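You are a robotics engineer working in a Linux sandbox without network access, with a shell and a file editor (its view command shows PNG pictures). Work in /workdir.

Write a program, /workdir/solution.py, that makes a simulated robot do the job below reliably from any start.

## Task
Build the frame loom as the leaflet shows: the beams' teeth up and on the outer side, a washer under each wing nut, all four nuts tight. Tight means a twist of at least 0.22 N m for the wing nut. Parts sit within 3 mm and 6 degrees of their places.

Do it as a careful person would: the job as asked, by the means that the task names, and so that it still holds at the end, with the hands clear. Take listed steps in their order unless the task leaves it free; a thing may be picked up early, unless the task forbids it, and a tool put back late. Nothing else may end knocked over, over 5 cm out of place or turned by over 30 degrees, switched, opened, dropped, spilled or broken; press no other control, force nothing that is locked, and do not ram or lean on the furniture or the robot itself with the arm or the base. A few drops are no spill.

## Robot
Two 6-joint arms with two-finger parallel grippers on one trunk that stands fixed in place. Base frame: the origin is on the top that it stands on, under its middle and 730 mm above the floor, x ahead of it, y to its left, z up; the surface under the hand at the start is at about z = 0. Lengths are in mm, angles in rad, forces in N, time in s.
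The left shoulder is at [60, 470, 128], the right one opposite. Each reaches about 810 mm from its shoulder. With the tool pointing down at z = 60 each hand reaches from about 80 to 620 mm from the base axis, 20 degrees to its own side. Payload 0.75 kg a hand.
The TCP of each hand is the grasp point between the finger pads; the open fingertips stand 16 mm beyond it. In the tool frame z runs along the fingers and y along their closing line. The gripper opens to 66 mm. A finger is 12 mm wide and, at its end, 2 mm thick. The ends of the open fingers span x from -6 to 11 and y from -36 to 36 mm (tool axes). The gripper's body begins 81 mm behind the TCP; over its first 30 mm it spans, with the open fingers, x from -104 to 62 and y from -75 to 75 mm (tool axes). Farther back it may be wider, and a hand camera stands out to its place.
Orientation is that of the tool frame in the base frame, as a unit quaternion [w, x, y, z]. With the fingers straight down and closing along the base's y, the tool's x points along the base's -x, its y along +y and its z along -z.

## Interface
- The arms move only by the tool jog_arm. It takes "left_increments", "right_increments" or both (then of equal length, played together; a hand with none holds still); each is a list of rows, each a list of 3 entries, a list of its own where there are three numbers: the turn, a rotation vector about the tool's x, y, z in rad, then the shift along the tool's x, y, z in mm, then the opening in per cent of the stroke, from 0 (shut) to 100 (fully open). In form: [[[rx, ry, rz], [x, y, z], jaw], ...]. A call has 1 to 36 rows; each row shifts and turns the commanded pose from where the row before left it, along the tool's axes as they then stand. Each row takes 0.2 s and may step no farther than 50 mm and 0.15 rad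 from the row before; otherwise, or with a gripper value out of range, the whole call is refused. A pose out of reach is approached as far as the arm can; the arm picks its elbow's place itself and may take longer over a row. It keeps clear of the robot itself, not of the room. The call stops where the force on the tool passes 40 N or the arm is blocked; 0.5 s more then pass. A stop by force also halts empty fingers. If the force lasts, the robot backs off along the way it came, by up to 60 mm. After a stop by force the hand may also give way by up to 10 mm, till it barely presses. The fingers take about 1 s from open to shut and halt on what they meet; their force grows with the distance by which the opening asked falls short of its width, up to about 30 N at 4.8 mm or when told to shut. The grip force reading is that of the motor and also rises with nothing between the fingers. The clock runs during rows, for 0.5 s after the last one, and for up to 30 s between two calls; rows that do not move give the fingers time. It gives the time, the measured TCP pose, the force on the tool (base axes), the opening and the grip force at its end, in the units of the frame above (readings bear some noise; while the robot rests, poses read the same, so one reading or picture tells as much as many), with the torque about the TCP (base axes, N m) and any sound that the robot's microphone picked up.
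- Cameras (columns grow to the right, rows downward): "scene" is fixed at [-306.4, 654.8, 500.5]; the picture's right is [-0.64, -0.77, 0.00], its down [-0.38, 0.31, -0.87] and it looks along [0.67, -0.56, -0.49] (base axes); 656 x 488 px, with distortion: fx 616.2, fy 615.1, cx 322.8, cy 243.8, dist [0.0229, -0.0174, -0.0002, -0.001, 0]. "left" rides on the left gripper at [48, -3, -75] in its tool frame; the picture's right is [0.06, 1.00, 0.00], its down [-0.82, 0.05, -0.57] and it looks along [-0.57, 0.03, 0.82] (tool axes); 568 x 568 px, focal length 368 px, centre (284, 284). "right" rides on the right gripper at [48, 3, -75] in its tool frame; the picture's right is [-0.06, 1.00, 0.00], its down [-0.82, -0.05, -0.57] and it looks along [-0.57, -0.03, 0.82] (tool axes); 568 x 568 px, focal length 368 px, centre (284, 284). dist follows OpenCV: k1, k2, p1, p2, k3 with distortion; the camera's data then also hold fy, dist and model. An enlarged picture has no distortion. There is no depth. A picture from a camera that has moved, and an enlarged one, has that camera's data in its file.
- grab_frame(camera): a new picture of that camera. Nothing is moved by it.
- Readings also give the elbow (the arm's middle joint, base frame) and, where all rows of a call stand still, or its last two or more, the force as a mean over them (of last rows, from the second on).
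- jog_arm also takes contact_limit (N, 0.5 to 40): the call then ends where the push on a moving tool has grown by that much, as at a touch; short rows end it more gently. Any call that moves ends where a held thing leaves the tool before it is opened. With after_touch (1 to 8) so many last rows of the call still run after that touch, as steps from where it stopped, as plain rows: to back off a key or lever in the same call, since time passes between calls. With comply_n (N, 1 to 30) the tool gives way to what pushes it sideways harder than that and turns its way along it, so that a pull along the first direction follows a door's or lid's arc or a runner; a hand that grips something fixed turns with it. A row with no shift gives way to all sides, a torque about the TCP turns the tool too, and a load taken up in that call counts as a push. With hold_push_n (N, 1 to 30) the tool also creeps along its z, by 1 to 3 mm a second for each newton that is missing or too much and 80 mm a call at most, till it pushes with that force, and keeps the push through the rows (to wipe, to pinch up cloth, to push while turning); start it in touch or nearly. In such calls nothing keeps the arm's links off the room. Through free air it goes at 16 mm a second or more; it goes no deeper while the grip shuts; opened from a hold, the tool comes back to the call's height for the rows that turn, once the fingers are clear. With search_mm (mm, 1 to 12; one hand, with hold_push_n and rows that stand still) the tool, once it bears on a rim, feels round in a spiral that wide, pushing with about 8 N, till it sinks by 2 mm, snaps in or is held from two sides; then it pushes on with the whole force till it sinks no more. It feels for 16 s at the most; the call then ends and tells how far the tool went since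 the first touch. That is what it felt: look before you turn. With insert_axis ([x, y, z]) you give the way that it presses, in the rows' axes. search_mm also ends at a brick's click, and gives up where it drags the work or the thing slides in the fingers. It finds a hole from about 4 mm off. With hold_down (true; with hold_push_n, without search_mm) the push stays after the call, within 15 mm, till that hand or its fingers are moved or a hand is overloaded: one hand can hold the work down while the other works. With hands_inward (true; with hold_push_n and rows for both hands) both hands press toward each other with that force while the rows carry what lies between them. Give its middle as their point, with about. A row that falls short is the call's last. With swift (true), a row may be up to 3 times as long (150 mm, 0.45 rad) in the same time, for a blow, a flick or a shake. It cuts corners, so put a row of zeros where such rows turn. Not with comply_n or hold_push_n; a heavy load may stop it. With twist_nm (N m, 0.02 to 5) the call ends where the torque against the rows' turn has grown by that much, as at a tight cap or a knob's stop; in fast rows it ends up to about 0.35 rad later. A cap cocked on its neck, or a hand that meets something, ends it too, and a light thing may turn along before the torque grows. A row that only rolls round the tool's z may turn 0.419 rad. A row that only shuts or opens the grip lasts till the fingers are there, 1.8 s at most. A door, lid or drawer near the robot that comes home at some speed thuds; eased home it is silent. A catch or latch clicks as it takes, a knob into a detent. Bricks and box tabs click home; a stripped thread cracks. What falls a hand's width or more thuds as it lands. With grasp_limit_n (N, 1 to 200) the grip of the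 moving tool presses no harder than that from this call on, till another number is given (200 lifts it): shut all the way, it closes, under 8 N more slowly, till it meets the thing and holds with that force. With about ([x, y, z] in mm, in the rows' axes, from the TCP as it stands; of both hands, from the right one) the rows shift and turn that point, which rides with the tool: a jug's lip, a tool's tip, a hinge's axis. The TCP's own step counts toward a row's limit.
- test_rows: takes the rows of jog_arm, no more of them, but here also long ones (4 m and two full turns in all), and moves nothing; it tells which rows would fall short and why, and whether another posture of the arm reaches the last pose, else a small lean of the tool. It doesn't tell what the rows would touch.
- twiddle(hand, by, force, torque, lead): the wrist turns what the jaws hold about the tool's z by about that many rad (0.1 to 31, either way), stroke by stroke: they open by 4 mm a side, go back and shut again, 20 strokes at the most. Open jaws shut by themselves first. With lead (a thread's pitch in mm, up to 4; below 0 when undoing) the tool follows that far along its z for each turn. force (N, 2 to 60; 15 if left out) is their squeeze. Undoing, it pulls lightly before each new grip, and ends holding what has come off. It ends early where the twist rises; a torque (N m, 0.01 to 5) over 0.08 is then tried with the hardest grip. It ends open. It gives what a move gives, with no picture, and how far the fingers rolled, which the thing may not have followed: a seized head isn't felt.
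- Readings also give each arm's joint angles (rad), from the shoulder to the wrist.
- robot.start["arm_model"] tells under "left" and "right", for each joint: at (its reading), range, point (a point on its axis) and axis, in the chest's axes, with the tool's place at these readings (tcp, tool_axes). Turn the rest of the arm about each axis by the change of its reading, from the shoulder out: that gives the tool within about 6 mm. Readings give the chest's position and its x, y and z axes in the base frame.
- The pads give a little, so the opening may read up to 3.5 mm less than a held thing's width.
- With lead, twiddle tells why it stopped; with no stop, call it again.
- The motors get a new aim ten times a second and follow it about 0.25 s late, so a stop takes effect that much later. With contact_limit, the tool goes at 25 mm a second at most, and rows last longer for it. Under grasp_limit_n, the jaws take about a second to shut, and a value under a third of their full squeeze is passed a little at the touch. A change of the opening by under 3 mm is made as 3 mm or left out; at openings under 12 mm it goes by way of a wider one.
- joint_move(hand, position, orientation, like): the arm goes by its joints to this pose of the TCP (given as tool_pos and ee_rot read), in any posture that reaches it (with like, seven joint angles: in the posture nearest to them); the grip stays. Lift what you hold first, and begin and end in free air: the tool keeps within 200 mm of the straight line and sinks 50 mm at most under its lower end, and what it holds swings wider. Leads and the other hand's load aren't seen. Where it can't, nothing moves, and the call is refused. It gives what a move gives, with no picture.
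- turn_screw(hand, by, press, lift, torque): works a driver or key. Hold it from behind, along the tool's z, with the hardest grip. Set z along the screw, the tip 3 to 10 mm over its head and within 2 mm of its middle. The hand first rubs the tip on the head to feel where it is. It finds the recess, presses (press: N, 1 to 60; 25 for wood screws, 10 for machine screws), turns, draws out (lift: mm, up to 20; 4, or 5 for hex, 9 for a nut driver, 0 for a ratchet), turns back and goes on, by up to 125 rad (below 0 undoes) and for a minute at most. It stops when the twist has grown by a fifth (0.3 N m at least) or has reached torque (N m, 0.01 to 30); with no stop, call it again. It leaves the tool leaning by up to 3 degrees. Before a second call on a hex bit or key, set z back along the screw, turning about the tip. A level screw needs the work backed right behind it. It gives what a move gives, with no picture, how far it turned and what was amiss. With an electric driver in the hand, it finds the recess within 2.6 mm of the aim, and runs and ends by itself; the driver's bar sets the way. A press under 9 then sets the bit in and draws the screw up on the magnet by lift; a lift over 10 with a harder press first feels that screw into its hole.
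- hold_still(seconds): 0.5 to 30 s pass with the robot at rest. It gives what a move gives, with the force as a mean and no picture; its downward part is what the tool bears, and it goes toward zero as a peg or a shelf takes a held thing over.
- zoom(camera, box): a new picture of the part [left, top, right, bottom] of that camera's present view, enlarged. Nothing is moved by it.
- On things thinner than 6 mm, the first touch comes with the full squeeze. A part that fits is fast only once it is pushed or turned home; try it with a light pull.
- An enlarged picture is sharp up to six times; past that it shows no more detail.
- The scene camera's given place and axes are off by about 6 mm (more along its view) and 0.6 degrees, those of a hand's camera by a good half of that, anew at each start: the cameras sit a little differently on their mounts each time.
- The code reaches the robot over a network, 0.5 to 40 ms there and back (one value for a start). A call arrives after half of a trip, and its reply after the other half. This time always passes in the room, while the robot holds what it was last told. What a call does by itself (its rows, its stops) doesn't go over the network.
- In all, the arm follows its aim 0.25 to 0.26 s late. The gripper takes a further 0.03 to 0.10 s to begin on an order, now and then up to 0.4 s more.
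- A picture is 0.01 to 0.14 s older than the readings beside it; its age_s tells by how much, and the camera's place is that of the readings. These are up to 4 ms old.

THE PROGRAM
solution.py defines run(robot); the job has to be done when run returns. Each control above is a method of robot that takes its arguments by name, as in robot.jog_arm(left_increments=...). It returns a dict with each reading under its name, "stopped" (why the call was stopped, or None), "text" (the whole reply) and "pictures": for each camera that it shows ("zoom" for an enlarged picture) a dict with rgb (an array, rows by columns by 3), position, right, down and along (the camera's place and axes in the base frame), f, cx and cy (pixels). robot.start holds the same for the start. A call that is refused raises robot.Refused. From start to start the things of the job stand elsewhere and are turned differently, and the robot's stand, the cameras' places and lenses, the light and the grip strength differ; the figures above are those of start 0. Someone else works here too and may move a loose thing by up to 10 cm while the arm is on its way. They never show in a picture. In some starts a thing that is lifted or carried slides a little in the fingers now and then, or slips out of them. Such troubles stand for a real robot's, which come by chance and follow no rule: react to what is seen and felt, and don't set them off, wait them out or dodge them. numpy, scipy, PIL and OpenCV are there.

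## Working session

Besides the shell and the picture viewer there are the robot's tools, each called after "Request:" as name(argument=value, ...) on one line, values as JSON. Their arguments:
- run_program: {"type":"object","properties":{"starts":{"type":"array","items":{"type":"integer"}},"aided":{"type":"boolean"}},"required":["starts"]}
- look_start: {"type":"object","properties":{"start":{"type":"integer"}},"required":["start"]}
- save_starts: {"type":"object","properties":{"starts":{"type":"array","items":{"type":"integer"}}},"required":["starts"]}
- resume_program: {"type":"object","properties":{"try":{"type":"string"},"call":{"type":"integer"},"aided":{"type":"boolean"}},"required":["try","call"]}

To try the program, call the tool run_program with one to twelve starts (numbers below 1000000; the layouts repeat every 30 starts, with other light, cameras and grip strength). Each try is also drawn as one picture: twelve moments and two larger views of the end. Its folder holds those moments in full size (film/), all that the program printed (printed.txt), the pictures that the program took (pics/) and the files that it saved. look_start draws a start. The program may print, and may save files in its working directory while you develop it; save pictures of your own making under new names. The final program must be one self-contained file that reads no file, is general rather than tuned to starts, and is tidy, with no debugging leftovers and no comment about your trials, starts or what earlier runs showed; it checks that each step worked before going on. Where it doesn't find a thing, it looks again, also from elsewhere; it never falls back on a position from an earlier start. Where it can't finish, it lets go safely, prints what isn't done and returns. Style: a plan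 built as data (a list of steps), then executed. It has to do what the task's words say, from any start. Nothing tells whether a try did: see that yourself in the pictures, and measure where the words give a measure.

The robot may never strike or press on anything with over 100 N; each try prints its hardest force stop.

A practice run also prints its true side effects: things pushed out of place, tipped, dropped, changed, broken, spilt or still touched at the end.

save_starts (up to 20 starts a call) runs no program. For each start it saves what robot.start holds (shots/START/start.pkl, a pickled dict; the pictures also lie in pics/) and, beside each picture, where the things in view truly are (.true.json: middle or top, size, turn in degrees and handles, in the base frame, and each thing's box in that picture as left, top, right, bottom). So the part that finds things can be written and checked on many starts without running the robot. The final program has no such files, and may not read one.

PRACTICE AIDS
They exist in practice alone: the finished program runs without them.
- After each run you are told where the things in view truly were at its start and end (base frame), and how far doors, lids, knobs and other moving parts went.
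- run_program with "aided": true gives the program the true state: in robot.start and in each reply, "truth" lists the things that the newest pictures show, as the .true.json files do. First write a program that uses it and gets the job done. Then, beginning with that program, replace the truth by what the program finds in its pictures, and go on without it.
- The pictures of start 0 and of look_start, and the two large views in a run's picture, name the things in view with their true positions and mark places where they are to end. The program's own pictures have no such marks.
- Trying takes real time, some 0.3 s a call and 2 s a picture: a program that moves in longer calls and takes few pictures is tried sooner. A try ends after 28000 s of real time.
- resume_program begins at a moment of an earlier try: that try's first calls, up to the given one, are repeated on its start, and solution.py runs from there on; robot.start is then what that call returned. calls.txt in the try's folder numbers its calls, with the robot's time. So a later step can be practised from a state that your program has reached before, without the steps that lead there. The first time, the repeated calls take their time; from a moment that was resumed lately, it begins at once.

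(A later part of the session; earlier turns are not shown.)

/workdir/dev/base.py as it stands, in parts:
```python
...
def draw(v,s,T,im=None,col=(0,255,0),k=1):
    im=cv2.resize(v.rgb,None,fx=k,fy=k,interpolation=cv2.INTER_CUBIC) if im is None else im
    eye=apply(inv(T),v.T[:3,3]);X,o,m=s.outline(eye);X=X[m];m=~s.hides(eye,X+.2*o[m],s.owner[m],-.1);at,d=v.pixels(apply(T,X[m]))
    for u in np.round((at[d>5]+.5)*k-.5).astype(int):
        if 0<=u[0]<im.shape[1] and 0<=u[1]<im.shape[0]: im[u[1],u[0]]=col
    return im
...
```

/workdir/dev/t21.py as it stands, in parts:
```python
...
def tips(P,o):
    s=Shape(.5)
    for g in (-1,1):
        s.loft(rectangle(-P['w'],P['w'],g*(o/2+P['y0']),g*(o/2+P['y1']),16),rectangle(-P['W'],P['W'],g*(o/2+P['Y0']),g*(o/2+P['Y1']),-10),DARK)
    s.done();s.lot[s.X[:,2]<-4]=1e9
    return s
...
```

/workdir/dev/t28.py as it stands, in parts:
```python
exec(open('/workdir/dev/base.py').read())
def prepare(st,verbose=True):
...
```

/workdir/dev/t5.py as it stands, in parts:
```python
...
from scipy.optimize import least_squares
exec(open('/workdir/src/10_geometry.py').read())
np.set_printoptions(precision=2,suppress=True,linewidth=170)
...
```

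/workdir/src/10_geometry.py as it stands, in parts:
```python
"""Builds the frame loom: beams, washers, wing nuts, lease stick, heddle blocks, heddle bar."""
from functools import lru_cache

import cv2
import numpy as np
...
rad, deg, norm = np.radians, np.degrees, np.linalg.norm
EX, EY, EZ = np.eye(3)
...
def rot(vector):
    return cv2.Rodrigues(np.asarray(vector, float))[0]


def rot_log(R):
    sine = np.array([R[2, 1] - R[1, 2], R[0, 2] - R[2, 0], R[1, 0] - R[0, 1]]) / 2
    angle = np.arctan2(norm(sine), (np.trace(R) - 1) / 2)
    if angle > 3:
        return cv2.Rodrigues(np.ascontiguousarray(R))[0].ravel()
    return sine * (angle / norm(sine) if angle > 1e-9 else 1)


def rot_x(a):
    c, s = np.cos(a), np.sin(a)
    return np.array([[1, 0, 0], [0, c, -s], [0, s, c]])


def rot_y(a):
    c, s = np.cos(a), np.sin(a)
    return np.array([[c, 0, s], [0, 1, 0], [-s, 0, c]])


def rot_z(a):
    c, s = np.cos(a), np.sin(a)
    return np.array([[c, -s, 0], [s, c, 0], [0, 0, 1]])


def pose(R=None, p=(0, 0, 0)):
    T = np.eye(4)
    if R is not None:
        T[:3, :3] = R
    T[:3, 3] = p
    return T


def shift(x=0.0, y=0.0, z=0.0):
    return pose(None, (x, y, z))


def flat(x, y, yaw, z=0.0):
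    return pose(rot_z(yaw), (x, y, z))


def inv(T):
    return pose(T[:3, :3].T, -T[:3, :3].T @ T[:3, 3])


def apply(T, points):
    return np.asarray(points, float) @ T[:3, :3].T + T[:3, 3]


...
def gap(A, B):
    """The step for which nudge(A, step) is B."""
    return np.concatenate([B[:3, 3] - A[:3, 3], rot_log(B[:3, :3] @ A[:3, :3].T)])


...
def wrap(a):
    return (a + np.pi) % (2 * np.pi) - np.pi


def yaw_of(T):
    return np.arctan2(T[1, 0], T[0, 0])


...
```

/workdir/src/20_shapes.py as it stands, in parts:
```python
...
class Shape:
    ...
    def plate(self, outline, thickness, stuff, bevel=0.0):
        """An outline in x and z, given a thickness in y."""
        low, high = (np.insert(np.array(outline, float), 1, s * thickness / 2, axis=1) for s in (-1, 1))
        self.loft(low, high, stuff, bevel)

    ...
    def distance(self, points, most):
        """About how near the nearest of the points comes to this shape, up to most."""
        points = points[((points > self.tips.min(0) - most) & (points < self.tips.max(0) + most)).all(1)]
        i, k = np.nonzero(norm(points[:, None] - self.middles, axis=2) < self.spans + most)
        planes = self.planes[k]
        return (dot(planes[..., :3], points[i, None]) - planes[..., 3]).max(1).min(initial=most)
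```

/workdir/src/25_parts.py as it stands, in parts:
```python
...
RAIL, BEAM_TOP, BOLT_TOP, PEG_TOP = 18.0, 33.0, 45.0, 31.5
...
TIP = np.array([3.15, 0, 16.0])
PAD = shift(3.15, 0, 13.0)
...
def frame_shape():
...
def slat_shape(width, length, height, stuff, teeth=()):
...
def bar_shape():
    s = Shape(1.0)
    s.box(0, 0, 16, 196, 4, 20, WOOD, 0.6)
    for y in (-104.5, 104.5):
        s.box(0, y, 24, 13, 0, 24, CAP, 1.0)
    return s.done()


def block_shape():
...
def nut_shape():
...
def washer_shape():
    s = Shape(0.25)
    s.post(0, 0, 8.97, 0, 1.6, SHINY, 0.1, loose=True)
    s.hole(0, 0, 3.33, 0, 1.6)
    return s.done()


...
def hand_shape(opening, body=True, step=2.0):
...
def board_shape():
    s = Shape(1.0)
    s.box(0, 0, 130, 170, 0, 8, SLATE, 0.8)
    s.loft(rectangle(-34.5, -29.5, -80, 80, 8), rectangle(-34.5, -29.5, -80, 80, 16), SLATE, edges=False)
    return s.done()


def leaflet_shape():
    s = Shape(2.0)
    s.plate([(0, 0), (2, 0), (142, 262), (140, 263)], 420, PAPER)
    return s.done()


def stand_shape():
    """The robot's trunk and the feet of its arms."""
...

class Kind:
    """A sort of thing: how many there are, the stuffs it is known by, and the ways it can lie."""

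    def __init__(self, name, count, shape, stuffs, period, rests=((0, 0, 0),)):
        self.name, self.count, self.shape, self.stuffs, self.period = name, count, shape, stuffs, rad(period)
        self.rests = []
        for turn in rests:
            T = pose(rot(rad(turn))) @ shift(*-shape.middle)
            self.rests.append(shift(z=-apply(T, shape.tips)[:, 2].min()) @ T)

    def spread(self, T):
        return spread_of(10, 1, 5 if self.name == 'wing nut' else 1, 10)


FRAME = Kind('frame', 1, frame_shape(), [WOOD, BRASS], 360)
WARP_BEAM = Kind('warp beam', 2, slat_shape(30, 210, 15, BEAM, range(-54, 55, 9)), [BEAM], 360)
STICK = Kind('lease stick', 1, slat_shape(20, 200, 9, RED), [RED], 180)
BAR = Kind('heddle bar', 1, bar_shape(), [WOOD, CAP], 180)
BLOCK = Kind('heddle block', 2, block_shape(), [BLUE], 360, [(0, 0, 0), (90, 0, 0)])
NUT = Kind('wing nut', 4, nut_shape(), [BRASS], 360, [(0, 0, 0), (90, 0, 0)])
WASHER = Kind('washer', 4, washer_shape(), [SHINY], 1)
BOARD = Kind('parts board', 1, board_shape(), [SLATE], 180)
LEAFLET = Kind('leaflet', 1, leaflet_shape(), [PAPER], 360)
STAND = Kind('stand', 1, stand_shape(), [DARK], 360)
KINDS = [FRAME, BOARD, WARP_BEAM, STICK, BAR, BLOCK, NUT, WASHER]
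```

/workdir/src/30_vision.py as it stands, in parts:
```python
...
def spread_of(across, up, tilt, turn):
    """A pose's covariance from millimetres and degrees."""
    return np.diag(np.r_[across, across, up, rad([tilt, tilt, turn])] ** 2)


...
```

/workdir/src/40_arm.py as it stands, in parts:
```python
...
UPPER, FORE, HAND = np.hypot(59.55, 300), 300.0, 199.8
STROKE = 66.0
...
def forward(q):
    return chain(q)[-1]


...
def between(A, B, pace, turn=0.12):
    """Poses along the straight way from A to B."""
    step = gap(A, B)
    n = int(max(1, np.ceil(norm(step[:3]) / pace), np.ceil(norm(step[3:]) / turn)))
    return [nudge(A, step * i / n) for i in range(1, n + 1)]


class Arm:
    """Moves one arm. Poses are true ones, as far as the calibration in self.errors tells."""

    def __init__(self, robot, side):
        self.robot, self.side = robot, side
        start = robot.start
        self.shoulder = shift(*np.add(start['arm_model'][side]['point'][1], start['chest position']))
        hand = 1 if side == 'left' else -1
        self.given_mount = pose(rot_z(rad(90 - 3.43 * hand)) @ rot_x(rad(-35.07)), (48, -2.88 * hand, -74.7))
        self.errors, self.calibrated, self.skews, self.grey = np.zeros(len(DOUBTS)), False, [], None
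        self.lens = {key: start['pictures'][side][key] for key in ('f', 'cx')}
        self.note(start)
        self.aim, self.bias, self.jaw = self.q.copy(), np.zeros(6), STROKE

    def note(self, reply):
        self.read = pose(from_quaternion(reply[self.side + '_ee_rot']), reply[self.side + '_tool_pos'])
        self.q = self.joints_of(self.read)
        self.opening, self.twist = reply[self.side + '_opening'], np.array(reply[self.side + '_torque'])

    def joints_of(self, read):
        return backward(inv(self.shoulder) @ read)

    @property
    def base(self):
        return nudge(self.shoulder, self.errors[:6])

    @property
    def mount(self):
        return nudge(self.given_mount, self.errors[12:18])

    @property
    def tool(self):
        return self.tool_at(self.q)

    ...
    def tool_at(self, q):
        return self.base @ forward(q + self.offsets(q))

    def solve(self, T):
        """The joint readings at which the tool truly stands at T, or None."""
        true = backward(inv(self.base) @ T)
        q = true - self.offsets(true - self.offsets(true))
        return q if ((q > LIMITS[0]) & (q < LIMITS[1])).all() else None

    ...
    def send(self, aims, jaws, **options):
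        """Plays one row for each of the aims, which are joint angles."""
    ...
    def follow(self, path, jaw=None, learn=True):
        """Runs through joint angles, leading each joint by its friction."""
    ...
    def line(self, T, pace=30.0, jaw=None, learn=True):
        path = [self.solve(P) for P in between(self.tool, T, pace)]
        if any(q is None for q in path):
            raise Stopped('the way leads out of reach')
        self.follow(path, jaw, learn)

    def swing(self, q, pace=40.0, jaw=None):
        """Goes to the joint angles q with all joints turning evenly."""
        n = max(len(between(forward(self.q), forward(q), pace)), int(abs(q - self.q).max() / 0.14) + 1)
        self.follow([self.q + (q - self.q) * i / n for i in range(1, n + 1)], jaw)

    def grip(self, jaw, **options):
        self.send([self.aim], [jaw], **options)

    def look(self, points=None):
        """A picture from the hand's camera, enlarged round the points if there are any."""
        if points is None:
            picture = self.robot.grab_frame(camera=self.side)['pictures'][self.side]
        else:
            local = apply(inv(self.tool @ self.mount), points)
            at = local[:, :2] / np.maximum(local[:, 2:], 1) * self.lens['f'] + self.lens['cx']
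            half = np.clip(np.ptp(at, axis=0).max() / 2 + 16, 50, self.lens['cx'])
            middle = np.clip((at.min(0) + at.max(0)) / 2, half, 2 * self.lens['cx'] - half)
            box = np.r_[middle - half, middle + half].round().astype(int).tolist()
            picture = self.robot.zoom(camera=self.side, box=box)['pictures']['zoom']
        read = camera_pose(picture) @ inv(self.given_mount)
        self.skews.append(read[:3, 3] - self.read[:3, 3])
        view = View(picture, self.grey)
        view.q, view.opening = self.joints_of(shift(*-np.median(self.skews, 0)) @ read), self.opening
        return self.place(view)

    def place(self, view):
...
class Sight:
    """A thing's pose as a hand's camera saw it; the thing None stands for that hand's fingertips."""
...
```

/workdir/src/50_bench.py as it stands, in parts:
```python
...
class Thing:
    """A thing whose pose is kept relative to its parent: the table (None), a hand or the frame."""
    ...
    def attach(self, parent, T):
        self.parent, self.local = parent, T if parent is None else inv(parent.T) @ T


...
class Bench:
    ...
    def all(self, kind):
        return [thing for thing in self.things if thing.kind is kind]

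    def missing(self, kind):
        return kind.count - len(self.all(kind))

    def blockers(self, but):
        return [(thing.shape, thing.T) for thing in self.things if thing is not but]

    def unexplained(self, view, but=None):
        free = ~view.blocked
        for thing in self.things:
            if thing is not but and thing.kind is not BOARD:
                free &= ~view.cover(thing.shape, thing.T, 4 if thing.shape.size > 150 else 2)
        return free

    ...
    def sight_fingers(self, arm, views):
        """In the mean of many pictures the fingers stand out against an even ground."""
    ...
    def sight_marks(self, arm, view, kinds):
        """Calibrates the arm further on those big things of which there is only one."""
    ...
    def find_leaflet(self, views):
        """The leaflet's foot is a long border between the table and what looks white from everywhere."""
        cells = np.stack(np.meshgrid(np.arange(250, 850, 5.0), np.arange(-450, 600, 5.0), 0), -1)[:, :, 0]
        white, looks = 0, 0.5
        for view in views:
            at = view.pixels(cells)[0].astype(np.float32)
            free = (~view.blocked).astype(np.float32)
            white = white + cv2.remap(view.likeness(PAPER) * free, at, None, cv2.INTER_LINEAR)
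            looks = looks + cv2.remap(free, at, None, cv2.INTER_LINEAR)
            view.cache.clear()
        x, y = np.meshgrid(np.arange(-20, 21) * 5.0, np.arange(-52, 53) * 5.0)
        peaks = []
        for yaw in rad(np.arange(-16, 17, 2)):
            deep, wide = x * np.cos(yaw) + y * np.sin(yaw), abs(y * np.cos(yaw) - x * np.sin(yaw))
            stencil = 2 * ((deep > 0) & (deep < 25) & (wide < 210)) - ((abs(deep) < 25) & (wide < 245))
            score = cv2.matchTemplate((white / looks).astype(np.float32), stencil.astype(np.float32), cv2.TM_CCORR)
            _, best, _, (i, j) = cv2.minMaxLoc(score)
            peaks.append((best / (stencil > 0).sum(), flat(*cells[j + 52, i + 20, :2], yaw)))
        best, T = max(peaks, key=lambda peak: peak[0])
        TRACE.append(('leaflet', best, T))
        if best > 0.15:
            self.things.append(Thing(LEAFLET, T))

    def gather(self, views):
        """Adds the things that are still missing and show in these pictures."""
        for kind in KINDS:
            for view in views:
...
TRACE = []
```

```bash
cd /workdir; python - <<'E'
p='src/25_parts.py';s=open(p).read()
s=s.replace("s.plate([(0, 0), (2, 0), (142, 262), (140, 263)], 420, PAPER)","s.plate([(0, 3.5), (2, 2.5), (153, 263), (151, 264)], 420, PAPER)")
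a=s.index("class Kind:")
s=s[:a]+'''class Kind:
    """A sort of thing: how many there are, the stuffs it is known by, how it can lie and be gripped.

    A grip is (the point between the pads, the closing direction, the width).
    """

    def __init__(self, name, count, shape, stuffs, period, rests=((0, 0, 0),), grips=()):
        self.name, self.count, self.shape, self.stuffs, self.period = name, count, shape, stuffs, rad(period)
        self.grips, self.rests = grips, []
        for turn in rests:
            T = pose(rot(rad(turn))) @ shift(*-shape.middle)
            self.rests.append(shift(z=-apply(T, shape.tips)[:, 2].min()) @ T)

    def spread(self, T):
        return spread_of(10, 1, 5 if self.name == 'wing nut' else 1, 10)


FRAME = Kind('frame', 1, frame_shape(), [WOOD, BRASS], 360,
             grips=[((x, 0, 6), EX, 28) for x in (-95, 95)])
WARP_BEAM = Kind('warp beam', 2, slat_shape(30, 210, 15, BEAM, range(-54, 55, 9)), [BEAM], 360,
                 grips=[((0, 0, 6.5), EX, 30)])
STICK = Kind('lease stick', 1, slat_shape(20, 200, 9, RED), [RED], 180, grips=[((0, 0, 4.3), EX, 20)])
BAR = Kind('heddle bar', 1, bar_shape(), [WOOD, CAP], 180, grips=[((0, 0, 10), EX, 16)])
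BLOCK = Kind('heddle block', 2, block_shape(), [BLUE], 360, [(0, 0, 0), (90, 0, 0)],
             [((0, 0, 15), EY, 20), ((0, 0, 25), EX, 32)])
NUT = Kind('wing nut', 4, nut_shape(), [BRASS], 360, [(0, 0, 0), (90, 0, 0)],
           [((0, 0, 5), EY, 14), ((0, 0, 12), EX, 35)])
WASHER = Kind('washer', 4, washer_shape(), [SHINY], 1, grips=[((0, 0, 0.8), EX, 18)])
BOARD = Kind('parts board', 1, board_shape(), [SLATE], 180)
LEAFLET = Kind('leaflet', 1, leaflet_shape(), [PAPER], 360)
STAND = Kind('stand', 1, stand_shape(), [DARK], 360)
KINDS = [FRAME, BOARD, WARP_BEAM, STICK, BAR, BLOCK, NUT, WASHER]
'''
open(p,'w').write(s)
p='src/50_bench.py';s=open(p).read()
s=s.replace('''        TRACE.append(('leaflet', best, T))
        if best > 0.15:
            self.things.append(Thing(LEAFLET, T))
''','''        if best > 0.15:
            f = Fit(LEAFLET.shape, T, spread_of(15, 1, 0.3, 3), views, 15, self.blockers(None))
            self.things.append(Thing(LEAFLET, f.T if f.share > 0.5 else T))
            for view in views:
                view.cache.clear()
''')
s=s.replace('''    def unexplained(''','''    def clearance(self, shape, T, skip=(), most=15.0):
        """How near the shape at T comes to the things, up to most."""
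        centre, skin = apply(T, shape.middle), None
        for thing in self.things:
            if thing in skip or norm(thing.middle - centre) > shape.size + thing.shape.size + most:
                continue
            to_thing = inv(thing.T) @ T
            most = thing.shape.distance(apply(to_thing, shape.skin), most)
            most = shape.distance(apply(inv(to_thing), thing.shape.skin), max(most, 0)) if most > 0 else most
            if most <= 0:
                break
        return most

    def unexplained(''')
open(p,'w').write(s)
p='src/40_arm.py';s=open(p).read()
s=s.replace('''    @property
    def tool(self):
        return self.tool_at(self.q)
''','''    @property
    def T(self):
        return self.tool_at(self.q)
''').replace("self.tool @ self.mount","self.T @ self.mount").replace("between(self.tool, T","between(self.T, T")
s=s.replace("self.aim, self.bias, self.jaw = self.q.copy(), np.zeros(6), STROKE","self.aim, self.bias, self.jaw, self.held = self.q.copy(), np.zeros(6), STROKE, None")
s=s.replace("    def grip(self, jaw","    def rest(self):\n        self.send([self.aim], [self.jaw])\n\n    def grip(self, jaw")
s=s.replace('''    def look(self, points=None):
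        """A picture from the hand's camera, enlarged round the points if there are any."""''','''    def look(self, points=None, rim=0.0):
        """A picture from the hand's camera, enlarged round the points if there are any."""''')
s=s.replace("half = np.clip(np.ptp(at, axis=0).max() / 2 + 16, 50, self.lens['cx'])","at = np.clip(at, 0, 2 * self.lens['cx'])\n            half = np.ptp(at, axis=0).max() / 2 + 8 + rim * self.lens['f'] / max(60, local[:, 2].mean())\n            half = np.clip(half, 50, self.lens['cx'])")
s=s.replace("        return self.place(view)\n","        self.grey = view.grey if self.grey is None else self.grey\n        return self.place(view)\n")
open(p,'w').write(s)
E
cat > src/60_hands.py <<'E'


# ---------------------------------------------------------------- looking, reaching, picking up and putting down

# x, y (mirrored for the right arm), z; heading, pitch and roll of the hand in degrees
HIGH_STATIONS = [(326, 133, 361, 155, 30, 0), (433, 257, 311, -155, 35, 0), (326, 377, 341, -155, 30, 0),
                 (189, 205, 312, -155, 25, 0), (176, 109, 295, 90, 15, 0), (337, 220, 325, 0, 0, 0)]
LOW_STATIONS = [(390, 190, 205, -55, 5, 10), (340, 150, 205, 60, 0, -10), (300, 230, 140, 0, -15, 0),
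                (290, 110, 160, 40, 15, 15), (320, 140, 150, -25, -5, -18), (410, 240, 125, 70, 10, 0),
                (410, 230, 125, -75, 10, 0), (250, 130, 125, 20, -20, 0)]
PARKED = (260, 470, 230, 0, 0, 0)
HOVER = 45.0


class Trouble(Exception):
    """Something did not go as planned; the step looks again and tries anew."""


def pointing(p, yaw, pitch=0.0, roll=0.0):
    """A pose of the tool with the fingers down; at yaw 0 its camera is on the robot's side."""
    return pose(rot_z(yaw) @ np.diag([-1.0, 1, -1]) @ rot_y(pitch) @ rot_x(roll), p)


def heading(arm, point):
    return np.arctan2(point[1] - arm.shoulder[1, 3], point[0] - arm.shoulder[0, 3])


def station(arm, x, y, z, yaw, pitch, roll):
    side = 1 if arm.side == 'left' else -1
    return pointing((x, side * y, z), heading(arm, (x, side * y)) + side * rad(yaw), rad(pitch), side * rad(roll))


def strain(arm, T):
    """How awkward a pose is for the arm; infinite out of reach."""
    q = arm.solve(T)
    if q is None or q[4] < 0.3 or q[2] < 0.6:
        return np.inf
    return 4 * max(0, 1.1 - q[2]) + max(0, abs(q[5]) - 2.2) + 2 * max(0, 0.7 - q[4]) + 0.5 * abs(q[3])


def lowest(shape, T):
    return apply(T, shape.tips)[:, 2].min()


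class Hold:
    """A way to take a thing: the arm, one of its kind's grips, and the hand's yaw and pitch."""

    def __init__(self, arm, thing, grip, yaw, pitch):
        self.arm, self.thing, self.grip, self.yaw, self.pitch = arm, thing, grip, yaw, pitch
        self.width, self.jaw = grip[2], min(STROKE, grip[2] + 14)

    @property
    def T(self):
        point, axis, _ = self.grip
        thing, yaw = self.thing, self.yaw
        if thing.kind is not WASHER:
            across = thing.T[:3, :3] @ axis
            yaw += wrap(2 * (np.arctan2(-across[0], across[1]) - yaw)) / 2
        T = pointing(apply(thing.T, point), yaw, self.pitch) @ inv(PAD)
        floor = lowest(thing.shape, thing.T) + 1.2 if thing.kind is not WASHER else 0.0
        return shift(z=max(0, floor - lowest(hand_shape(self.jaw, False), T))) @ T


class Hands(Bench):
    """Moves the two arms among the things."""

    def __init__(self, robot):
        super().__init__()
        self.left, self.right = self.arms = Arm(robot, 'left'), Arm(robot, 'right')

    def room(self, arm, T, jaw=None, skip=(), most=15.0):
        """How near the hand at T, and what it holds, come to the table and the other things."""
        loads = [(hand_shape(round(arm.opening if jaw is None else jaw)), T)]
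        if arm.held:
            loads.append((arm.held.shape, T @ arm.held.local))
        for shape, place in loads:
            most = self.clearance(shape, place, [arm.held, *skip], most)
        return most

    def over(self, arm, T, height):
        """Joint angles for T lifted till all of the hand is at this height, and drawn in if need be."""
        low = min([lowest(hand_shape(STROKE), T)] + ([lowest(arm.held.shape, T @ arm.held.local)] if arm.held else []))
        inward = -rot_z(heading(arm, T[:3, 3])) @ EX
        for back in range(0, 200, 15):
            q = arm.solve(shift(*(back * inward + max(0, height - low) * EZ)) @ T)
            if q is not None and q[2] > 0.55:
                return q
        return None

    def travel(self, arm, T, jaw=None):
        """Takes the hand to T, over whatever lies between."""
        goal = arm.solve(T)
        if goal is None:
            raise Trouble('a place is out of reach')
        other = self.left if arm is self.right else self.right
        if norm(other.T[:2, 3] - station(other, *PARKED)[:2, 3]) > 60 and norm(T[:2, 3] - station(arm, *PARKED)[:2, 3]) > 1:
            self.park(other)
        widest, routes = max(arm.opening, jaw or 0), []
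        middle = pointing(arm.shoulder[:3, 3] + [300, -0.5 * arm.shoulder[1, 3], 60], heading(arm, (360, arm.shoulder[1, 3] / 2)))
        for height, via in ((35, []), (85, []), (140, []), (140, [middle]), (220, [middle])):
            stops = [arm.q] + [self.over(arm, P, height) for P in (arm.T, *via, T)] + [goal]
            if all(q is not None for q in stops):
                way = [arm.tool_at(q) for a, b in zip(stops[1:], stops[2:-1]) for q in joint_steps(a, b, 20)]
                routes.append((min(self.room(arm, P, widest, most=14) for P in way), stops))
                if routes[-1][0] >= 14:
                    break
        if not routes:
            raise Trouble('there is no way to a place')
        stops = max(routes, key=lambda route: route[0])[1]
        for a, b in zip(stops, stops[1:]):
            if abs(a - b).max() > 0.004:
                arm.swing(b, jaw=jaw if a is not stops[0] else None)
        if jaw is not None and arm.jaw != jaw:
            arm.grip(jaw)

    def park(self, arm):
        self.travel(arm, station(arm, *PARKED))

    def survey(self):
        """Calibrates both arms on the things while looking round, and finds all the things."""
        views = []
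        for arm in self.arms:
            arm.swing(arm.solve(station(arm, *PARKED)), jaw=STROKE)
        for arm, marks in zip(self.arms, ((FRAME, STICK, BAR), (BOARD, FRAME, STICK))):
            own = []
            for stop in HIGH_STATIONS + LOW_STATIONS:
                arm.swing(arm.solve(station(arm, *stop)))
                arm.rest()
                own.append(arm.look())
                own[-1].arm = arm
            arm.swing(arm.solve(station(arm, *PARKED)))
            self.sight_fingers(arm, own)
            for view in own:
                self.sight_marks(arm, view, marks)
            views += own
        views = [view.arm.place(view) for view in views]
        self.find_leaflet(views)
        self.gather(views)

    def measure(self, arm, thing, mm=4.0, up=1.0, tilt=0.5, turn=4.0, points=None):
        """Looks at a thing that is about where it is thought to be, and corrects its pose."""
        view = arm.look(apply(thing.T, thing.shape.tips if points is None else points), mm)
        f = Fit(thing.shape, thing.T, spread_of(mm, up, tilt, turn), [view], 1.5 * mm, self.blockers(thing))
        note('measure', view, thing, f)
        if f.share < 0.55 or f.count < 30:
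            return False
        thing.attach(thing.parent, f.T)
        return True

    def holds(self, arms, thing, grips, pitches):
        """The ways in which the arms can take the thing, easiest first."""
        ways = []
        for grip in grips:
            across = thing.T[:3, :3] @ grip[1]
            if abs(across[2]) < 0.6:
                first = np.arctan2(-across[0], across[1])
                for arm, pitch, yaw in product(arms, pitches, range(0, 360, 15 if thing.kind is WASHER else 180)):
                    hold = Hold(arm, thing, grip, first + rad(yaw), rad(pitch))
                    T = hold.T
                    hold.cost = max(strain(arm, T), strain(arm, shift(z=HOVER) @ T)) + abs(pitch) / 40
                    if hold.cost < np.inf:
                        ways.append(hold)
        return sorted(ways, key=lambda hold: hold.cost)

    def fits_in(self, hold):
        """Whether there is room for the hand, opened a little less if need be."""
        for spare in (14, 9, 6):
            hold.jaw = min(STROKE, hold.width + spare)
            T, hand = hold.T, hand_shape(round(hold.jaw))
            if apply(T, hand.tips)[hand.tips[:, 2] < -60, 2].min() < 6:
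                return False
            if min(self.clearance(hand, shift(z=up) @ T, [hold.thing], 5) for up in (0, 20, HOVER)) > 1.5:
                return True
        return False

    def lower(self, arm, T):
        """Comes down on T in shorter and shorter steps, each of which corrects the last."""
        for up in (14, 5, 0):
            if arm.T[2, 3] - T[2, 3] > up + 3 or not up:
                arm.line(shift(z=up) @ T, 15)

    def pick(self, hold):
        arm, thing = hold.arm, hold.thing
        self.travel(arm, shift(z=HOVER) @ hold.T, min(STROKE, hold.width + 30))
        arm.rest()
        if not self.measure(arm, thing, tilt=4 if thing.kind is NUT else 0.5):
            raise Trouble('the %s is not where it was' % thing.kind.name)
        arm.line(shift(z=25) @ hold.T, jaw=hold.jaw)
        self.lower(arm, hold.T)
        note('grip error', inv(hold.T) @ arm.T)
        arm.grip(0)
        note('opening', arm.opening, hold.width)
        if not hold.width - 4.5 < arm.opening < hold.width + 1.5:
            arm.grip(hold.jaw)
            arm.line(shift(z=HOVER) @ arm.T)
            raise Trouble('the fingers missed the %s' % thing.kind.name)
        aside = apply(inv(arm.T) @ thing.T, hold.grip[0])[1]
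        thing.attach(arm, shift(*(-aside * arm.T[:3, 1])) @ thing.T)
        arm.held = thing

    def lift(self, arm, height=HOVER):
        """Lifts what the hand holds and sees how it lies in the fingers."""
        arm.line(shift(z=height) @ arm.T, 15)
        arm.rest()
        if not self.measure(arm, arm.held, 2, 1.5, 4, 4):
            raise Trouble('the %s is not in the hand' % arm.held.kind.name)

    def release(self, arm, parent=None, spare=12):
        thing, arm.held = arm.held, None
        thing.attach(parent, thing.T)
        arm.grip(min(STROKE, arm.opening + spare))
        arm.line(shift(z=HOVER) @ arm.T, 20)

    def put(self, arm, place):
        """Sets what the hand holds down at this pose."""
        T = place @ inv(arm.held.local)
        self.travel(arm, shift(z=25) @ T)
        self.lower(arm, shift(z=-0.7) @ T)
        thing = arm.held
        self.release(arm)
        thing.attach(None, place)
E
python - <<'E'
p='/workdir/src/40_arm.py';s=open(p).read()
a=s.index("        n = max(len(between(forward(self.q)");b=s.index("    def rest(")
s=s[:a]+"        self.follow(joint_steps(self.q, q, pace), jaw)\n\n"+s[b:]
s=s.replace("class Arm:",'''def joint_steps(a, b, pace):
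    """Joint angles from a to b, so that the tool moves by about pace at a time."""
    n = int(max(norm(forward(a)[:3, 3] - forward(b)[:3, 3]) / pace, abs(b - a).max() * 280 / pace)) + 1
    return [a + (b - a) * i / n for i in range(1, n + 1)]


class Arm:''')
open(p,'w').write(s)
p='/workdir/src/10_geometry.py';s=open(p).read()
s=s.replace("from functools import lru_cache\n","from functools import lru_cache\nfrom itertools import product\n")
open(p,'w').write(s)
E
cat >> dev/base.py <<'E'
class Spy:
    """counts calls so that a state can be saved for resume_program"""
    def __init__(s,r): s.r=r;s.n=0;s.start=r.start;s.Refused=r.Refused;s.last=r.start;s.truth=[]
    def __getattr__(s,k):
        if k.startswith('__'): raise AttributeError(k)
        f=getattr(s.r,k)
        def g(*a,**o):
            s.n+=1;x=f(*a,**o)
            if 'clock' in x: s.last=x
            s.reply=x;s.truth=x.get('truth',s.truth)
            return x
        return g
SPY=[None];LOGF=[None]
def fmt(x):
    if isinstance(x,np.ndarray) and x.shape==(4,4): return '(%.1f %.1f %.1f|%.1f %.1f %.1f)'%(*x[:3,3],*deg(rot_log(x[:3,:3])))
    if isinstance(x,np.ndarray): return '['+' '.join('%.2f'%v for v in x.ravel())+']'
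    if isinstance(x,(float,np.floating)): return '%.2f'%x
    if isinstance(x,Thing): return x.kind.name
    return str(x)
def note(what,*a):
    n=SPY[0].n if SPY[0] else 0
    if a and isinstance(a[0],View):
        v,t,f=a[:3];os.makedirs('fits',exist_ok=True)
        im=draw(v,t.shape,t.T,col=(255,0,0));cv2.imwrite(f'fits/{n:04d}.jpg',draw(v,t.shape,f.T,im)[...,::-1])
        a=(t,'share',f.share,int(f.count),gap(t.T,f.T)*[1,1,1,57.3,57.3,57.3],*a[3:])
    with open('log.txt','a') as o: print(n,'t%.0f'%(SPY[0].last['clock'] if SPY[0] else 0),what,*map(fmt,a),file=o)
ALLK=KINDS+[LEAFLET,STAND]
def save(job,name):
    th=job.things;A=list(job.arms)
    ref=lambda x:None if x is None else ('arm',A.index(x)) if x in A else ('thing',th.index(x))
    d=dict(n=SPY[0].n,things=[(ALLK.index(t.kind),ref(t.parent),{k:v for k,v in vars(t).items() if k not in('kind','shape','parent')}) for t in th],
      arms=[({k:v for k,v in vars(a).items() if k not in('robot','held')},ref(a.held)) for a in A],
      sights=[(ref(s.arm),ref(s.thing),s.q,s.seen,s.weight) for s in job.sights if s.thing is None or s.thing in th],
      job={k:v for k,v in vars(job).items() if k not in('things','sights','left','right','arms','robot')})
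    pickle.dump(d,open(f'state_{name}.pkl','wb'));note('SAVED',name)
def load(cls,robot,f):
    d=pickle.load(open(f,'rb'));job=cls.__new__(cls);job.robot=robot;robot.n=d['n'];vars(job).update(d['job'])
    A=job.left,job.right=job.arms=tuple(Arm.__new__(Arm) for _ in range(2));th=job.things=[Thing(ALLK[k],np.eye(4)) for k,_,_ in d['things']]
    de=lambda r:None if r is None else (A if r[0]=='arm' else th)[r[1]]
    for t,(_,p,v) in zip(th,d['things']): vars(t).update(v);t.parent=de(p)
    for a,(v,h) in zip(A,d['arms']): vars(a).update(v);a.held=de(h);a.robot=robot
    job.sights=[]
    for a,t,q,seen,w in d['sights']:
        s=Sight.__new__(Sight);s.arm,s.thing,s.q,s.seen,s.weight=de(a),de(t),q,seen,w;job.sights.append(s)
    return job
E
cat > dev/x013.py <<'E'
exec(open('/workdir/dev/base.py').read())
def trim(arm,T,point,good=.3,tries=4):
    """wrist-only corrections so that the tool point stands over its place"""
    for i in range(tries):
        e=apply(T,point)-apply(arm.T,point);turn=gap(arm.T,T)[5]
        if norm(e[:2])<good and abs(turn)<rad(.15): break
        lever=apply(arm.T,point)-apply(arm.T,[0,0,-HAND]);e[2]=0
        R=rot(np.cross(lever,e)/(lever@lever)*.9+turn*EZ*.9);A=arm.tool_at(arm.aim);W=apply(A,[0,0,-HAND])
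        q=arm.solve(pose(R@A[:3,:3],W+R@(A[:3,3]-W)));arm.bias+=q-arm.aim;arm.send([q],[arm.jaw])
    return apply(arm.T,point)-apply(T,point)
def pecks(job,arm,seat,touch,n,rng,name):
    """seat: pose in the frame; touch: height over the seat at which the bolts' tops are met"""
    F=job.all(FRAME)[0];t=arm.held
    for i in range(n):
        if i%5==0:
            T=F.T@seat@inv(t.local);job.travel(arm,shift(z=touch+25)@T@shift(0,0 if t.kind is WASHER else 12*(-1)**i,0));arm.rest()
            job.measure(arm,F,2,1,.2,1);job.measure(arm,t,1,1,3,1);note('in hand',t.local)
        a=rng.uniform(0,7);off=np.array([np.cos(a),np.sin(a),0])*(0 if i==n-1 else rng.uniform(0,2.2))
        T0=F.T@seat@inv(t.local);T=shift(*off)@T0;P=t.local[:3,3]
        if i%5==0: arm.line(shift(z=touch+12)@T,15)
        arm.line(shift(z=touch+6)@T,15);arm.line(shift(z=touch+2.5)@T,15);trim(arm,shift(z=touch+2.5)@T,P)
        rel=lambda:np.r_[(inv(F.T@seat)@t.T)[:3,3]-[0,0,touch],deg(rot_log((inv(F.T@seat)@t.T)[:3,:3]))]
        a=rel();arm.line(shift(z=touch-4)@T,2.5,learn=False);b=rel();f=arm.robot.last[arm.side+'_force']
        note('peck '+name,'off',norm(a[:2]),a,'->',b,'F',np.array(f),'open',arm.opening)
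        if i==n-1: return b[2]<-2
        arm.line(shift(z=touch+9)@T,4,learn=False)
def run(robot):
    robot=SPY[0]=Spy(robot);job=Hands(robot);job.survey();save(job,'survey');rng=np.random.default_rng(1)
    note('missing',[k.name for k in KINDS if job.missing(k)])
    L,R=job.arms;F=job.all(FRAME)[0]
    def take(arm,things,grips,pitches):
        H=sorted([h for t in things for h in job.holds([arm],t,grips,pitches)],key=lambda h:h.cost)
        for h in H:
            if job.fits_in(h): return h
    try:
        # washer: board -> table -> pinch off the table
        h=take(R,job.all(WASHER),WASHER.grips,[0]);job.pick(h);job.lift(R);note('in hand',h.thing.local);w=h.thing
        for x,y in product((300,260,340,220),(-20,-60,-100,-200,-260)):
            P=flat(x,y,yaw_of(w.T),3)
            if job.room(R,P@inv(w.local),30)>=14 and strain(R,P@inv(w.local))<1: break
        job.put(R,P);w.local[2,3]=0;R.rest();job.measure(R,w)
        for dz in (0.3,-1.5,-3):
            T=pointing(w.middle*[1,1,0],heading(R,w.middle))@shift(*-TIP);job.travel(R,shift(z=30)@T,28);R.rest();job.measure(R,w)
            T=pointing(w.middle*[1,1,0]+[0,0,dz],heading(R,w.middle))@shift(*-TIP);job.lower(R,T);z=apply(R.T,TIP)[2];R.grip(0);o=R.opening
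            note('pinch',dz,'tip z',z,'opening',o);R.line(shift(z=20)@R.T);R.rest();note('lifted',R.opening);R.look(apply(R.T,[[0,-25,16],[0,25,16]]))
            job.lower(R,shift(z=1.5)@T);R.grip(28);R.line(shift(z=30)@R.T)
    except (Trouble,Stopped) as e: note('TROUBLE',e);R.grip(66);R.held=None
    try:
        h=take(L,job.all(WARP_BEAM),WARP_BEAM.grips,[0]);job.pick(h);job.lift(L);save(job,'beam')
        x=130*np.sign(F.T[1,0]);seat=flat(x,0,0 if x>0 else np.pi,RAIL)
        if pecks(job,L,seat,BOLT_TOP-RAIL,16,rng,'beam'):
            T=F.T@seat@inv(L.held.local);L.line(shift(z=-1)@T,3,learn=False);note('home',inv(F.T@seat)@L.held.T);job.release(L,F);L.rest();job.measure(L,h.thing)
    except (Trouble,Stopped) as e: note('TROUBLE',e)
E
cp dev/x013.py solution.py; python - <<'E'
exec(open('/workdir/dev/t28.py').read().split('if __name')[0])
b,A,V,truth=prepare(11,False);b.find_leaflet(V);b.gather(V)
job=Hands.__new__(Hands);job.things=b.things;job.left,job.right=job.arms=A['left'],A['right']
for arm,k in ((job.right,WASHER),(job.left,WARP_BEAM),(job.right,NUT),(job.right,BLOCK)):
  for t in job.all(k):
    t0=time.time();H=job.holds([arm],t,k.grips,[0,20,-20,35,-35]);ok=[h for h in H if job.fits_in(h)];print(k.name,t.middle.round(),len(H),len(ok),[(round(deg(h.yaw)),round(deg(h.pitch)),h.jaw,round(h.cost,2)) for h in ok[:2]],'%.2fs'%(time.time()-t0))
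E
```

```text
washer [ 384. -139.   17.] 107 105 [(135, 0, 32, np.float64(0.03)), (150, 0, 32, np.float64(0.03))] 0.37s
washer [ 340. -137.   17.] 110 110 [(135, 0, 32, np.float64(0.03)), (150, 0, 32, np.float64(0.03))] 0.31s
washer [ 471. -142.   17.] 84 84 [(-75, 0, 32, np.float64(0.03)), (150, 0, 32, np.float64(0.03))] 0.25s
washer [ 427. -140.   17.] 100 98 [(135, 0, 32, np.float64(0.03)), (120, 0, 32, np.float64(0.03))] 0.32s
warp beam [379. 385.  11.] 8 8 [(359, 0, 44, np.float64(0.01)), (359, 20, 44, np.float64(0.52))] 0.03s
warp beam [309. 310.  11.] 10 10 [(5, 0, 44, np.float64(0.01)), (-175, 0, 44, np.float64(0.21))] 0.02s
wing nut [370. -82.   7.] 8 8 [(76, 0, 49, np.float64(0.03)), (-104, 0, 49, np.float64(0.52))] 0.04s
wing nut [ 482. -183.   15.] 10 0 [] 0.07s
wing nut [ 283. -185.    7.] 10 9 [(151, 0, 49, np.float64(0.03)), (331, 0, 49, np.float64(0.03))] 0.03s
wing nut [ 486. -293.    7.] 10 10 [(64, 0, 49, np.float64(0.03)), (244, 0, 49, np.float64(0.23))] 0.02s
heddle block [ 154. -116.   20.] 20 20 [(190, 0, 34, np.float64(0.03)), (100, 0, 46, np.float64(0.03))] 0.06s
heddle block [ 649. -188.   20.] 2 2 [(19, -35, 46, np.float64(1.15)), (-161, 35, 46, np.float64(1.93))] 0.01s
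```

```bash
cd /workdir; python - <<'E'
p='src/60_hands.py';s=open(p).read()
s=s.replace('''        self.gather(views)
''','''        self.gather(views)
        for board in self.all(BOARD):
            if sum(apply(inv(board.T), washer.middle)[0] for washer in self.all(WASHER)) > 0:
                board.local = board.local @ flat(0, 0, np.pi)
''')
s=s.replace('''            if min(self.clearance(hand, shift(z=up) @ T, [hold.thing], 5) for up in (0, 20, HOVER)) > 1.5:
                return True''','''            if all(self.clearance(shape, shift(z=up) @ T, [hold.thing], 3) > 1.5
                   for shape, up in ((hand, 2), (hand_shape(hold.width), 2), (hand, 20), (hand, HOVER))):
                return True''')
s=s.replace('''                    hold.cost = max(''','''                    if thing.kind is WASHER and thing.middle[2] > 12 and any(
                            abs(T[:3, 1] @ board.T[:3, 1]) > 0.2 for board in self.all(BOARD)):
                        continue
                    hold.cost = max(''')
open(p,'w').write(s)
E
```

```text
(no output)
```

Request:
run_program(starts=[1,11,24])

```text
start 1: the program ran to its end; ended at 333 s after 315 calls; force stops 0; side effects: frame beam0 is still touched; picture: runs/013_start1/film.png
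truly, at the start (base frame, mm): loom frame middle [372.0, 112.0, 23.0], turned -94.0 degrees; warp beam middle [399.0, 312.0, 12.0], turned -87.0 degrees; warp beam middle [502.0, 377.0, 12.0], turned 83.0 degrees; washer middle [344.0, -128.0, 17.0], turned 90.0 degrees; washer middle [388.0, -128.0, 17.0], turned 90.0 degrees; washer middle [432.0, -128.0, 17.0], turned 90.0 degrees; washer middle [476.0, -128.0, 17.0], turned 90.0 degrees; heddle block middle [202.0, -67.0, 20.0], turned 84.0 degrees; heddle block middle [199.0, 16.0, 20.0], turned -13.0 degrees; heddle bar middle [358.0, 476.0, 12.0], turned 66.0 degrees; lease stick middle [122.0, 204.0, 5.0], turned 164.0 degrees; wing nut middle [296.0, -125.0, 7.0], turned -48.0 degrees; wing nut middle [389.0, -75.0, 7.0], turned 178.0 degrees; wing nut middle [254.0, -219.0, 7.0], turned 10.0 degrees; parts board middle [410.0, -160.0, 8.0], turned -90.0 degrees; leaflet middle [635.0, 98.0, 133.0], turned -91.0 degrees
truly, at the end (base frame, mm): loom frame middle [372.0, 112.0, 23.0], turned -94.0 degrees; warp beam middle [379.0, 243.0, 57.0], turned 87.0 degrees; warp beam middle [502.0, 377.0, 12.0], turned 83.0 degrees; washer middle [388.0, -128.0, 17.0], turned 90.0 degrees; washer middle [304.0, -260.0, 1.0], turned 109.0 degrees; washer middle [476.0, -128.0, 17.0], turned 90.0 degrees; heddle block middle [202.0, -67.0, 20.0], turned 84.0 degrees; heddle block middle [199.0, 16.0, 20.0], turned -13.0 degrees; heddle bar middle [358.0, 476.0, 12.0], turned 66.0 degrees; lease stick middle [122.0, 204.0, 5.0], turned 164.0 degrees; wing nut middle [389.0, -75.0, 7.0], turned 178.0 degrees; kit box left lid wing middle [259.0, -546.0, 2.0], turned to 0.0 degrees (shut 90.0, open 0.0); kit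 box lid flap middle [370.0, -458.0, 2.0], turned to 0.0 degrees (shut 90.0, open 0.0); kit box lid middle [370.0, -549.0, 2.0], turned to 0.0 degrees (shut 90.0, open 0.0); kit box left back ear middle [249.0, -646.0, 2.0], turned to 0.0 degrees (shut 90.0, open 0.0); leaflet middle [635.0, 98.0, 133.0], turned -91.0 degrees
truly, parts that move: kit box lid flap turns from 90 (shut) to 0 (open) degrees: 0 at the start, 0 to 0 on the way, 0 at the end; kit box lid turns from 90 (shut) to 0 (open) degrees: 0 at the start, 0 to 0 on the way, 0 at the end; kit box left lid wing turns from 90 (shut) to 0 (open) degrees: 0 at the start, 0 to 0 on the way, 0 at the end; kit box left back ear turns from 90 (shut) to 0 (open) degrees: 0 at the start, 0 to 0 on the way, 0 at the end

start 11: the program ran to its end; ended at 346 s after 327 calls; force stops 0; side effects: none; picture: runs/013_start11/film.png
truly, at the start (base frame, mm): loom frame middle [383.0, 101.0, 23.0], turned -87.0 degrees; warp beam middle [310.0, 315.0, 12.0], turned -84.0 degrees; warp beam middle [379.0, 392.0, 12.0], turned -90.0 degrees; washer middle [347.0, -132.0, 17.0], turned 88.0 degrees; washer middle [391.0, -133.0, 17.0], turned 88.0 degrees; washer middle [435.0, -135.0, 17.0], turned 88.0 degrees; washer middle [479.0, -137.0, 17.0], turned 88.0 degrees; heddle block middle [161.0, -113.0, 20.0], turned -170.0 degrees; heddle block middle [659.0, -179.0, 20.0], turned 110.0 degrees; heddle bar middle [431.0, 453.0, 12.0], turned 91.0 degrees; lease stick middle [137.0, 84.0, 5.0], turned 159.0 degrees; wing nut middle [491.0, -176.0, 15.0], turned 44.0 degrees; wing nut middle [292.0, -180.0, 7.0], turned -119.0 degrees; wing nut middle [496.0, -285.0, 7.0], turned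 154.0 degrees; wing nut middle [377.0, -77.0, 7.0], turned -13.0 degrees; parts board middle [412.0, -166.0, 8.0], turned -92.0 degrees
truly, at the end (base frame, mm): loom frame middle [385.0, 98.0, 23.0], turned -88.0 degrees; warp beam middle [310.0, 315.0, 12.0], turned -84.0 degrees; warp beam middle [380.0, 228.0, 32.0], turned 92.0 degrees; washer middle [268.0, -256.0, 1.0], turned 70.0 degrees; washer middle [391.0, -133.0, 17.0], turned 88.0 degrees; washer middle [435.0, -135.0, 17.0], turned 88.0 degrees; washer middle [479.0, -137.0, 17.0], turned 88.0 degrees; heddle block middle [161.0, -113.0, 20.0], turned -170.0 degrees; heddle block middle [659.0, -179.0, 20.0], turned 110.0 degrees; heddle bar middle [431.0, 453.0, 12.0], turned 91.0 degrees; lease stick middle [137.0, 84.0, 5.0], turned 159.0 degrees; wing nut middle [493.0, -174.0, 14.0], turned 44.0 degrees; wing nut middle [292.0, -180.0, 7.0], turned -119.0 degrees; wing nut middle [496.0, -285.0, 7.0], turned 154.0 degrees; wing nut middle [377.0, -77.0, 7.0], turned -13.0 degrees; kit box left lid wing middle [260.0, -546.0, 2.0], turned to 0.0 degrees (shut 90.0, open 0.0)
truly, parts that move: kit box lid flap turns from 90 (shut) to 0 (open) degrees: 0 at the start, 0 to 0 on the way, 0 at the end; kit box left lid wing turns from 90 (shut) to 0 (open) degrees: 0 at the start, 0 to 0 on the way, 0 at the end

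start 24: the program ran to its end; ended at 338 s after 319 calls; force stops 0; side effects: none; picture: runs/013_start24/film.png
truly, at the start (base frame, mm): loom frame middle [402.0, 106.0, 23.0], turned -86.0 degrees; warp beam middle [393.0, 320.0, 12.0], turned -90.0 degrees; warp beam middle [440.0, 374.0, 12.0], turned -94.0 degrees; washer middle [370.0, -122.0, 17.0], turned 87.0 degrees; washer middle [414.0, -125.0, 17.0], turned 87.0 degrees; washer middle [458.0, -127.0, 17.0], turned 87.0 degrees; washer middle [501.0, -129.0, 17.0], turned 87.0 degrees; heddle block middle [276.0, -264.0, 20.0], turned -52.0 degrees; heddle block middle [122.0, -116.0, 20.0], turned 84.0 degrees; heddle bar middle [406.0, 447.0, 12.0], turned -80.0 degrees; lease stick middle [184.0, 60.0, 5.0], turned -170.0 degrees; wing nut middle [381.0, -79.0, 7.0], turned -155.0 degrees; wing nut middle [202.0, -103.0, 7.0], turned 112.0 degrees; wing nut middle [243.0, -125.0, 7.0], turned -95.0 degrees; wing nut middle [263.0, 16.0, 7.0], turned -78.0 degrees; parts board middle [434.0, -158.0, 8.0], turned -93.0 degrees
truly, at the end (base frame, mm): loom frame middle [403.0, 106.0, 23.0], turned -86.0 degrees; warp beam middle [393.0, 320.0, 12.0], turned -90.0 degrees; warp beam middle [393.0, 236.0, 32.0], turned 94.0 degrees; washer middle [370.0, -122.0, 17.0], turned 87.0 degrees; washer middle [414.0, -125.0, 17.0], turned 87.0 degrees; washer middle [297.0, -95.0, 1.0], turned 84.0 degrees; washer middle [501.0, -129.0, 17.0], turned 87.0 degrees; heddle block middle [276.0, -264.0, 20.0], turned -52.0 degrees; heddle block middle [122.0, -116.0, 20.0], turned 84.0 degrees; heddle bar middle [406.0, 447.0, 12.0], turned -80.0 degrees; lease stick middle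 [184.0, 60.0, 5.0], turned -170.0 degrees; wing nut middle [381.0, -79.0, 7.0], turned -155.0 degrees; wing nut middle [202.0, -103.0, 7.0], turned 112.0 degrees; wing nut middle [243.0, -125.0, 7.0], turned -95.0 degrees; wing nut middle [263.0, 16.0, 7.0], turned -78.0 degrees; kit box left lid wing middle [260.0, -546.0, 2.0], turned to 0.0 degrees (shut 90.0, open 0.0)
truly, parts that move: kit box lid flap turns from 90 (shut) to 0 (open) degrees: 0 at the start, 0 to 0 on the way, 0 at the end; kit box left lid wing turns from 90 (shut) to 0 (open) degrees: 0 at the start, 0 to 0 on the way, 0 at the end
```

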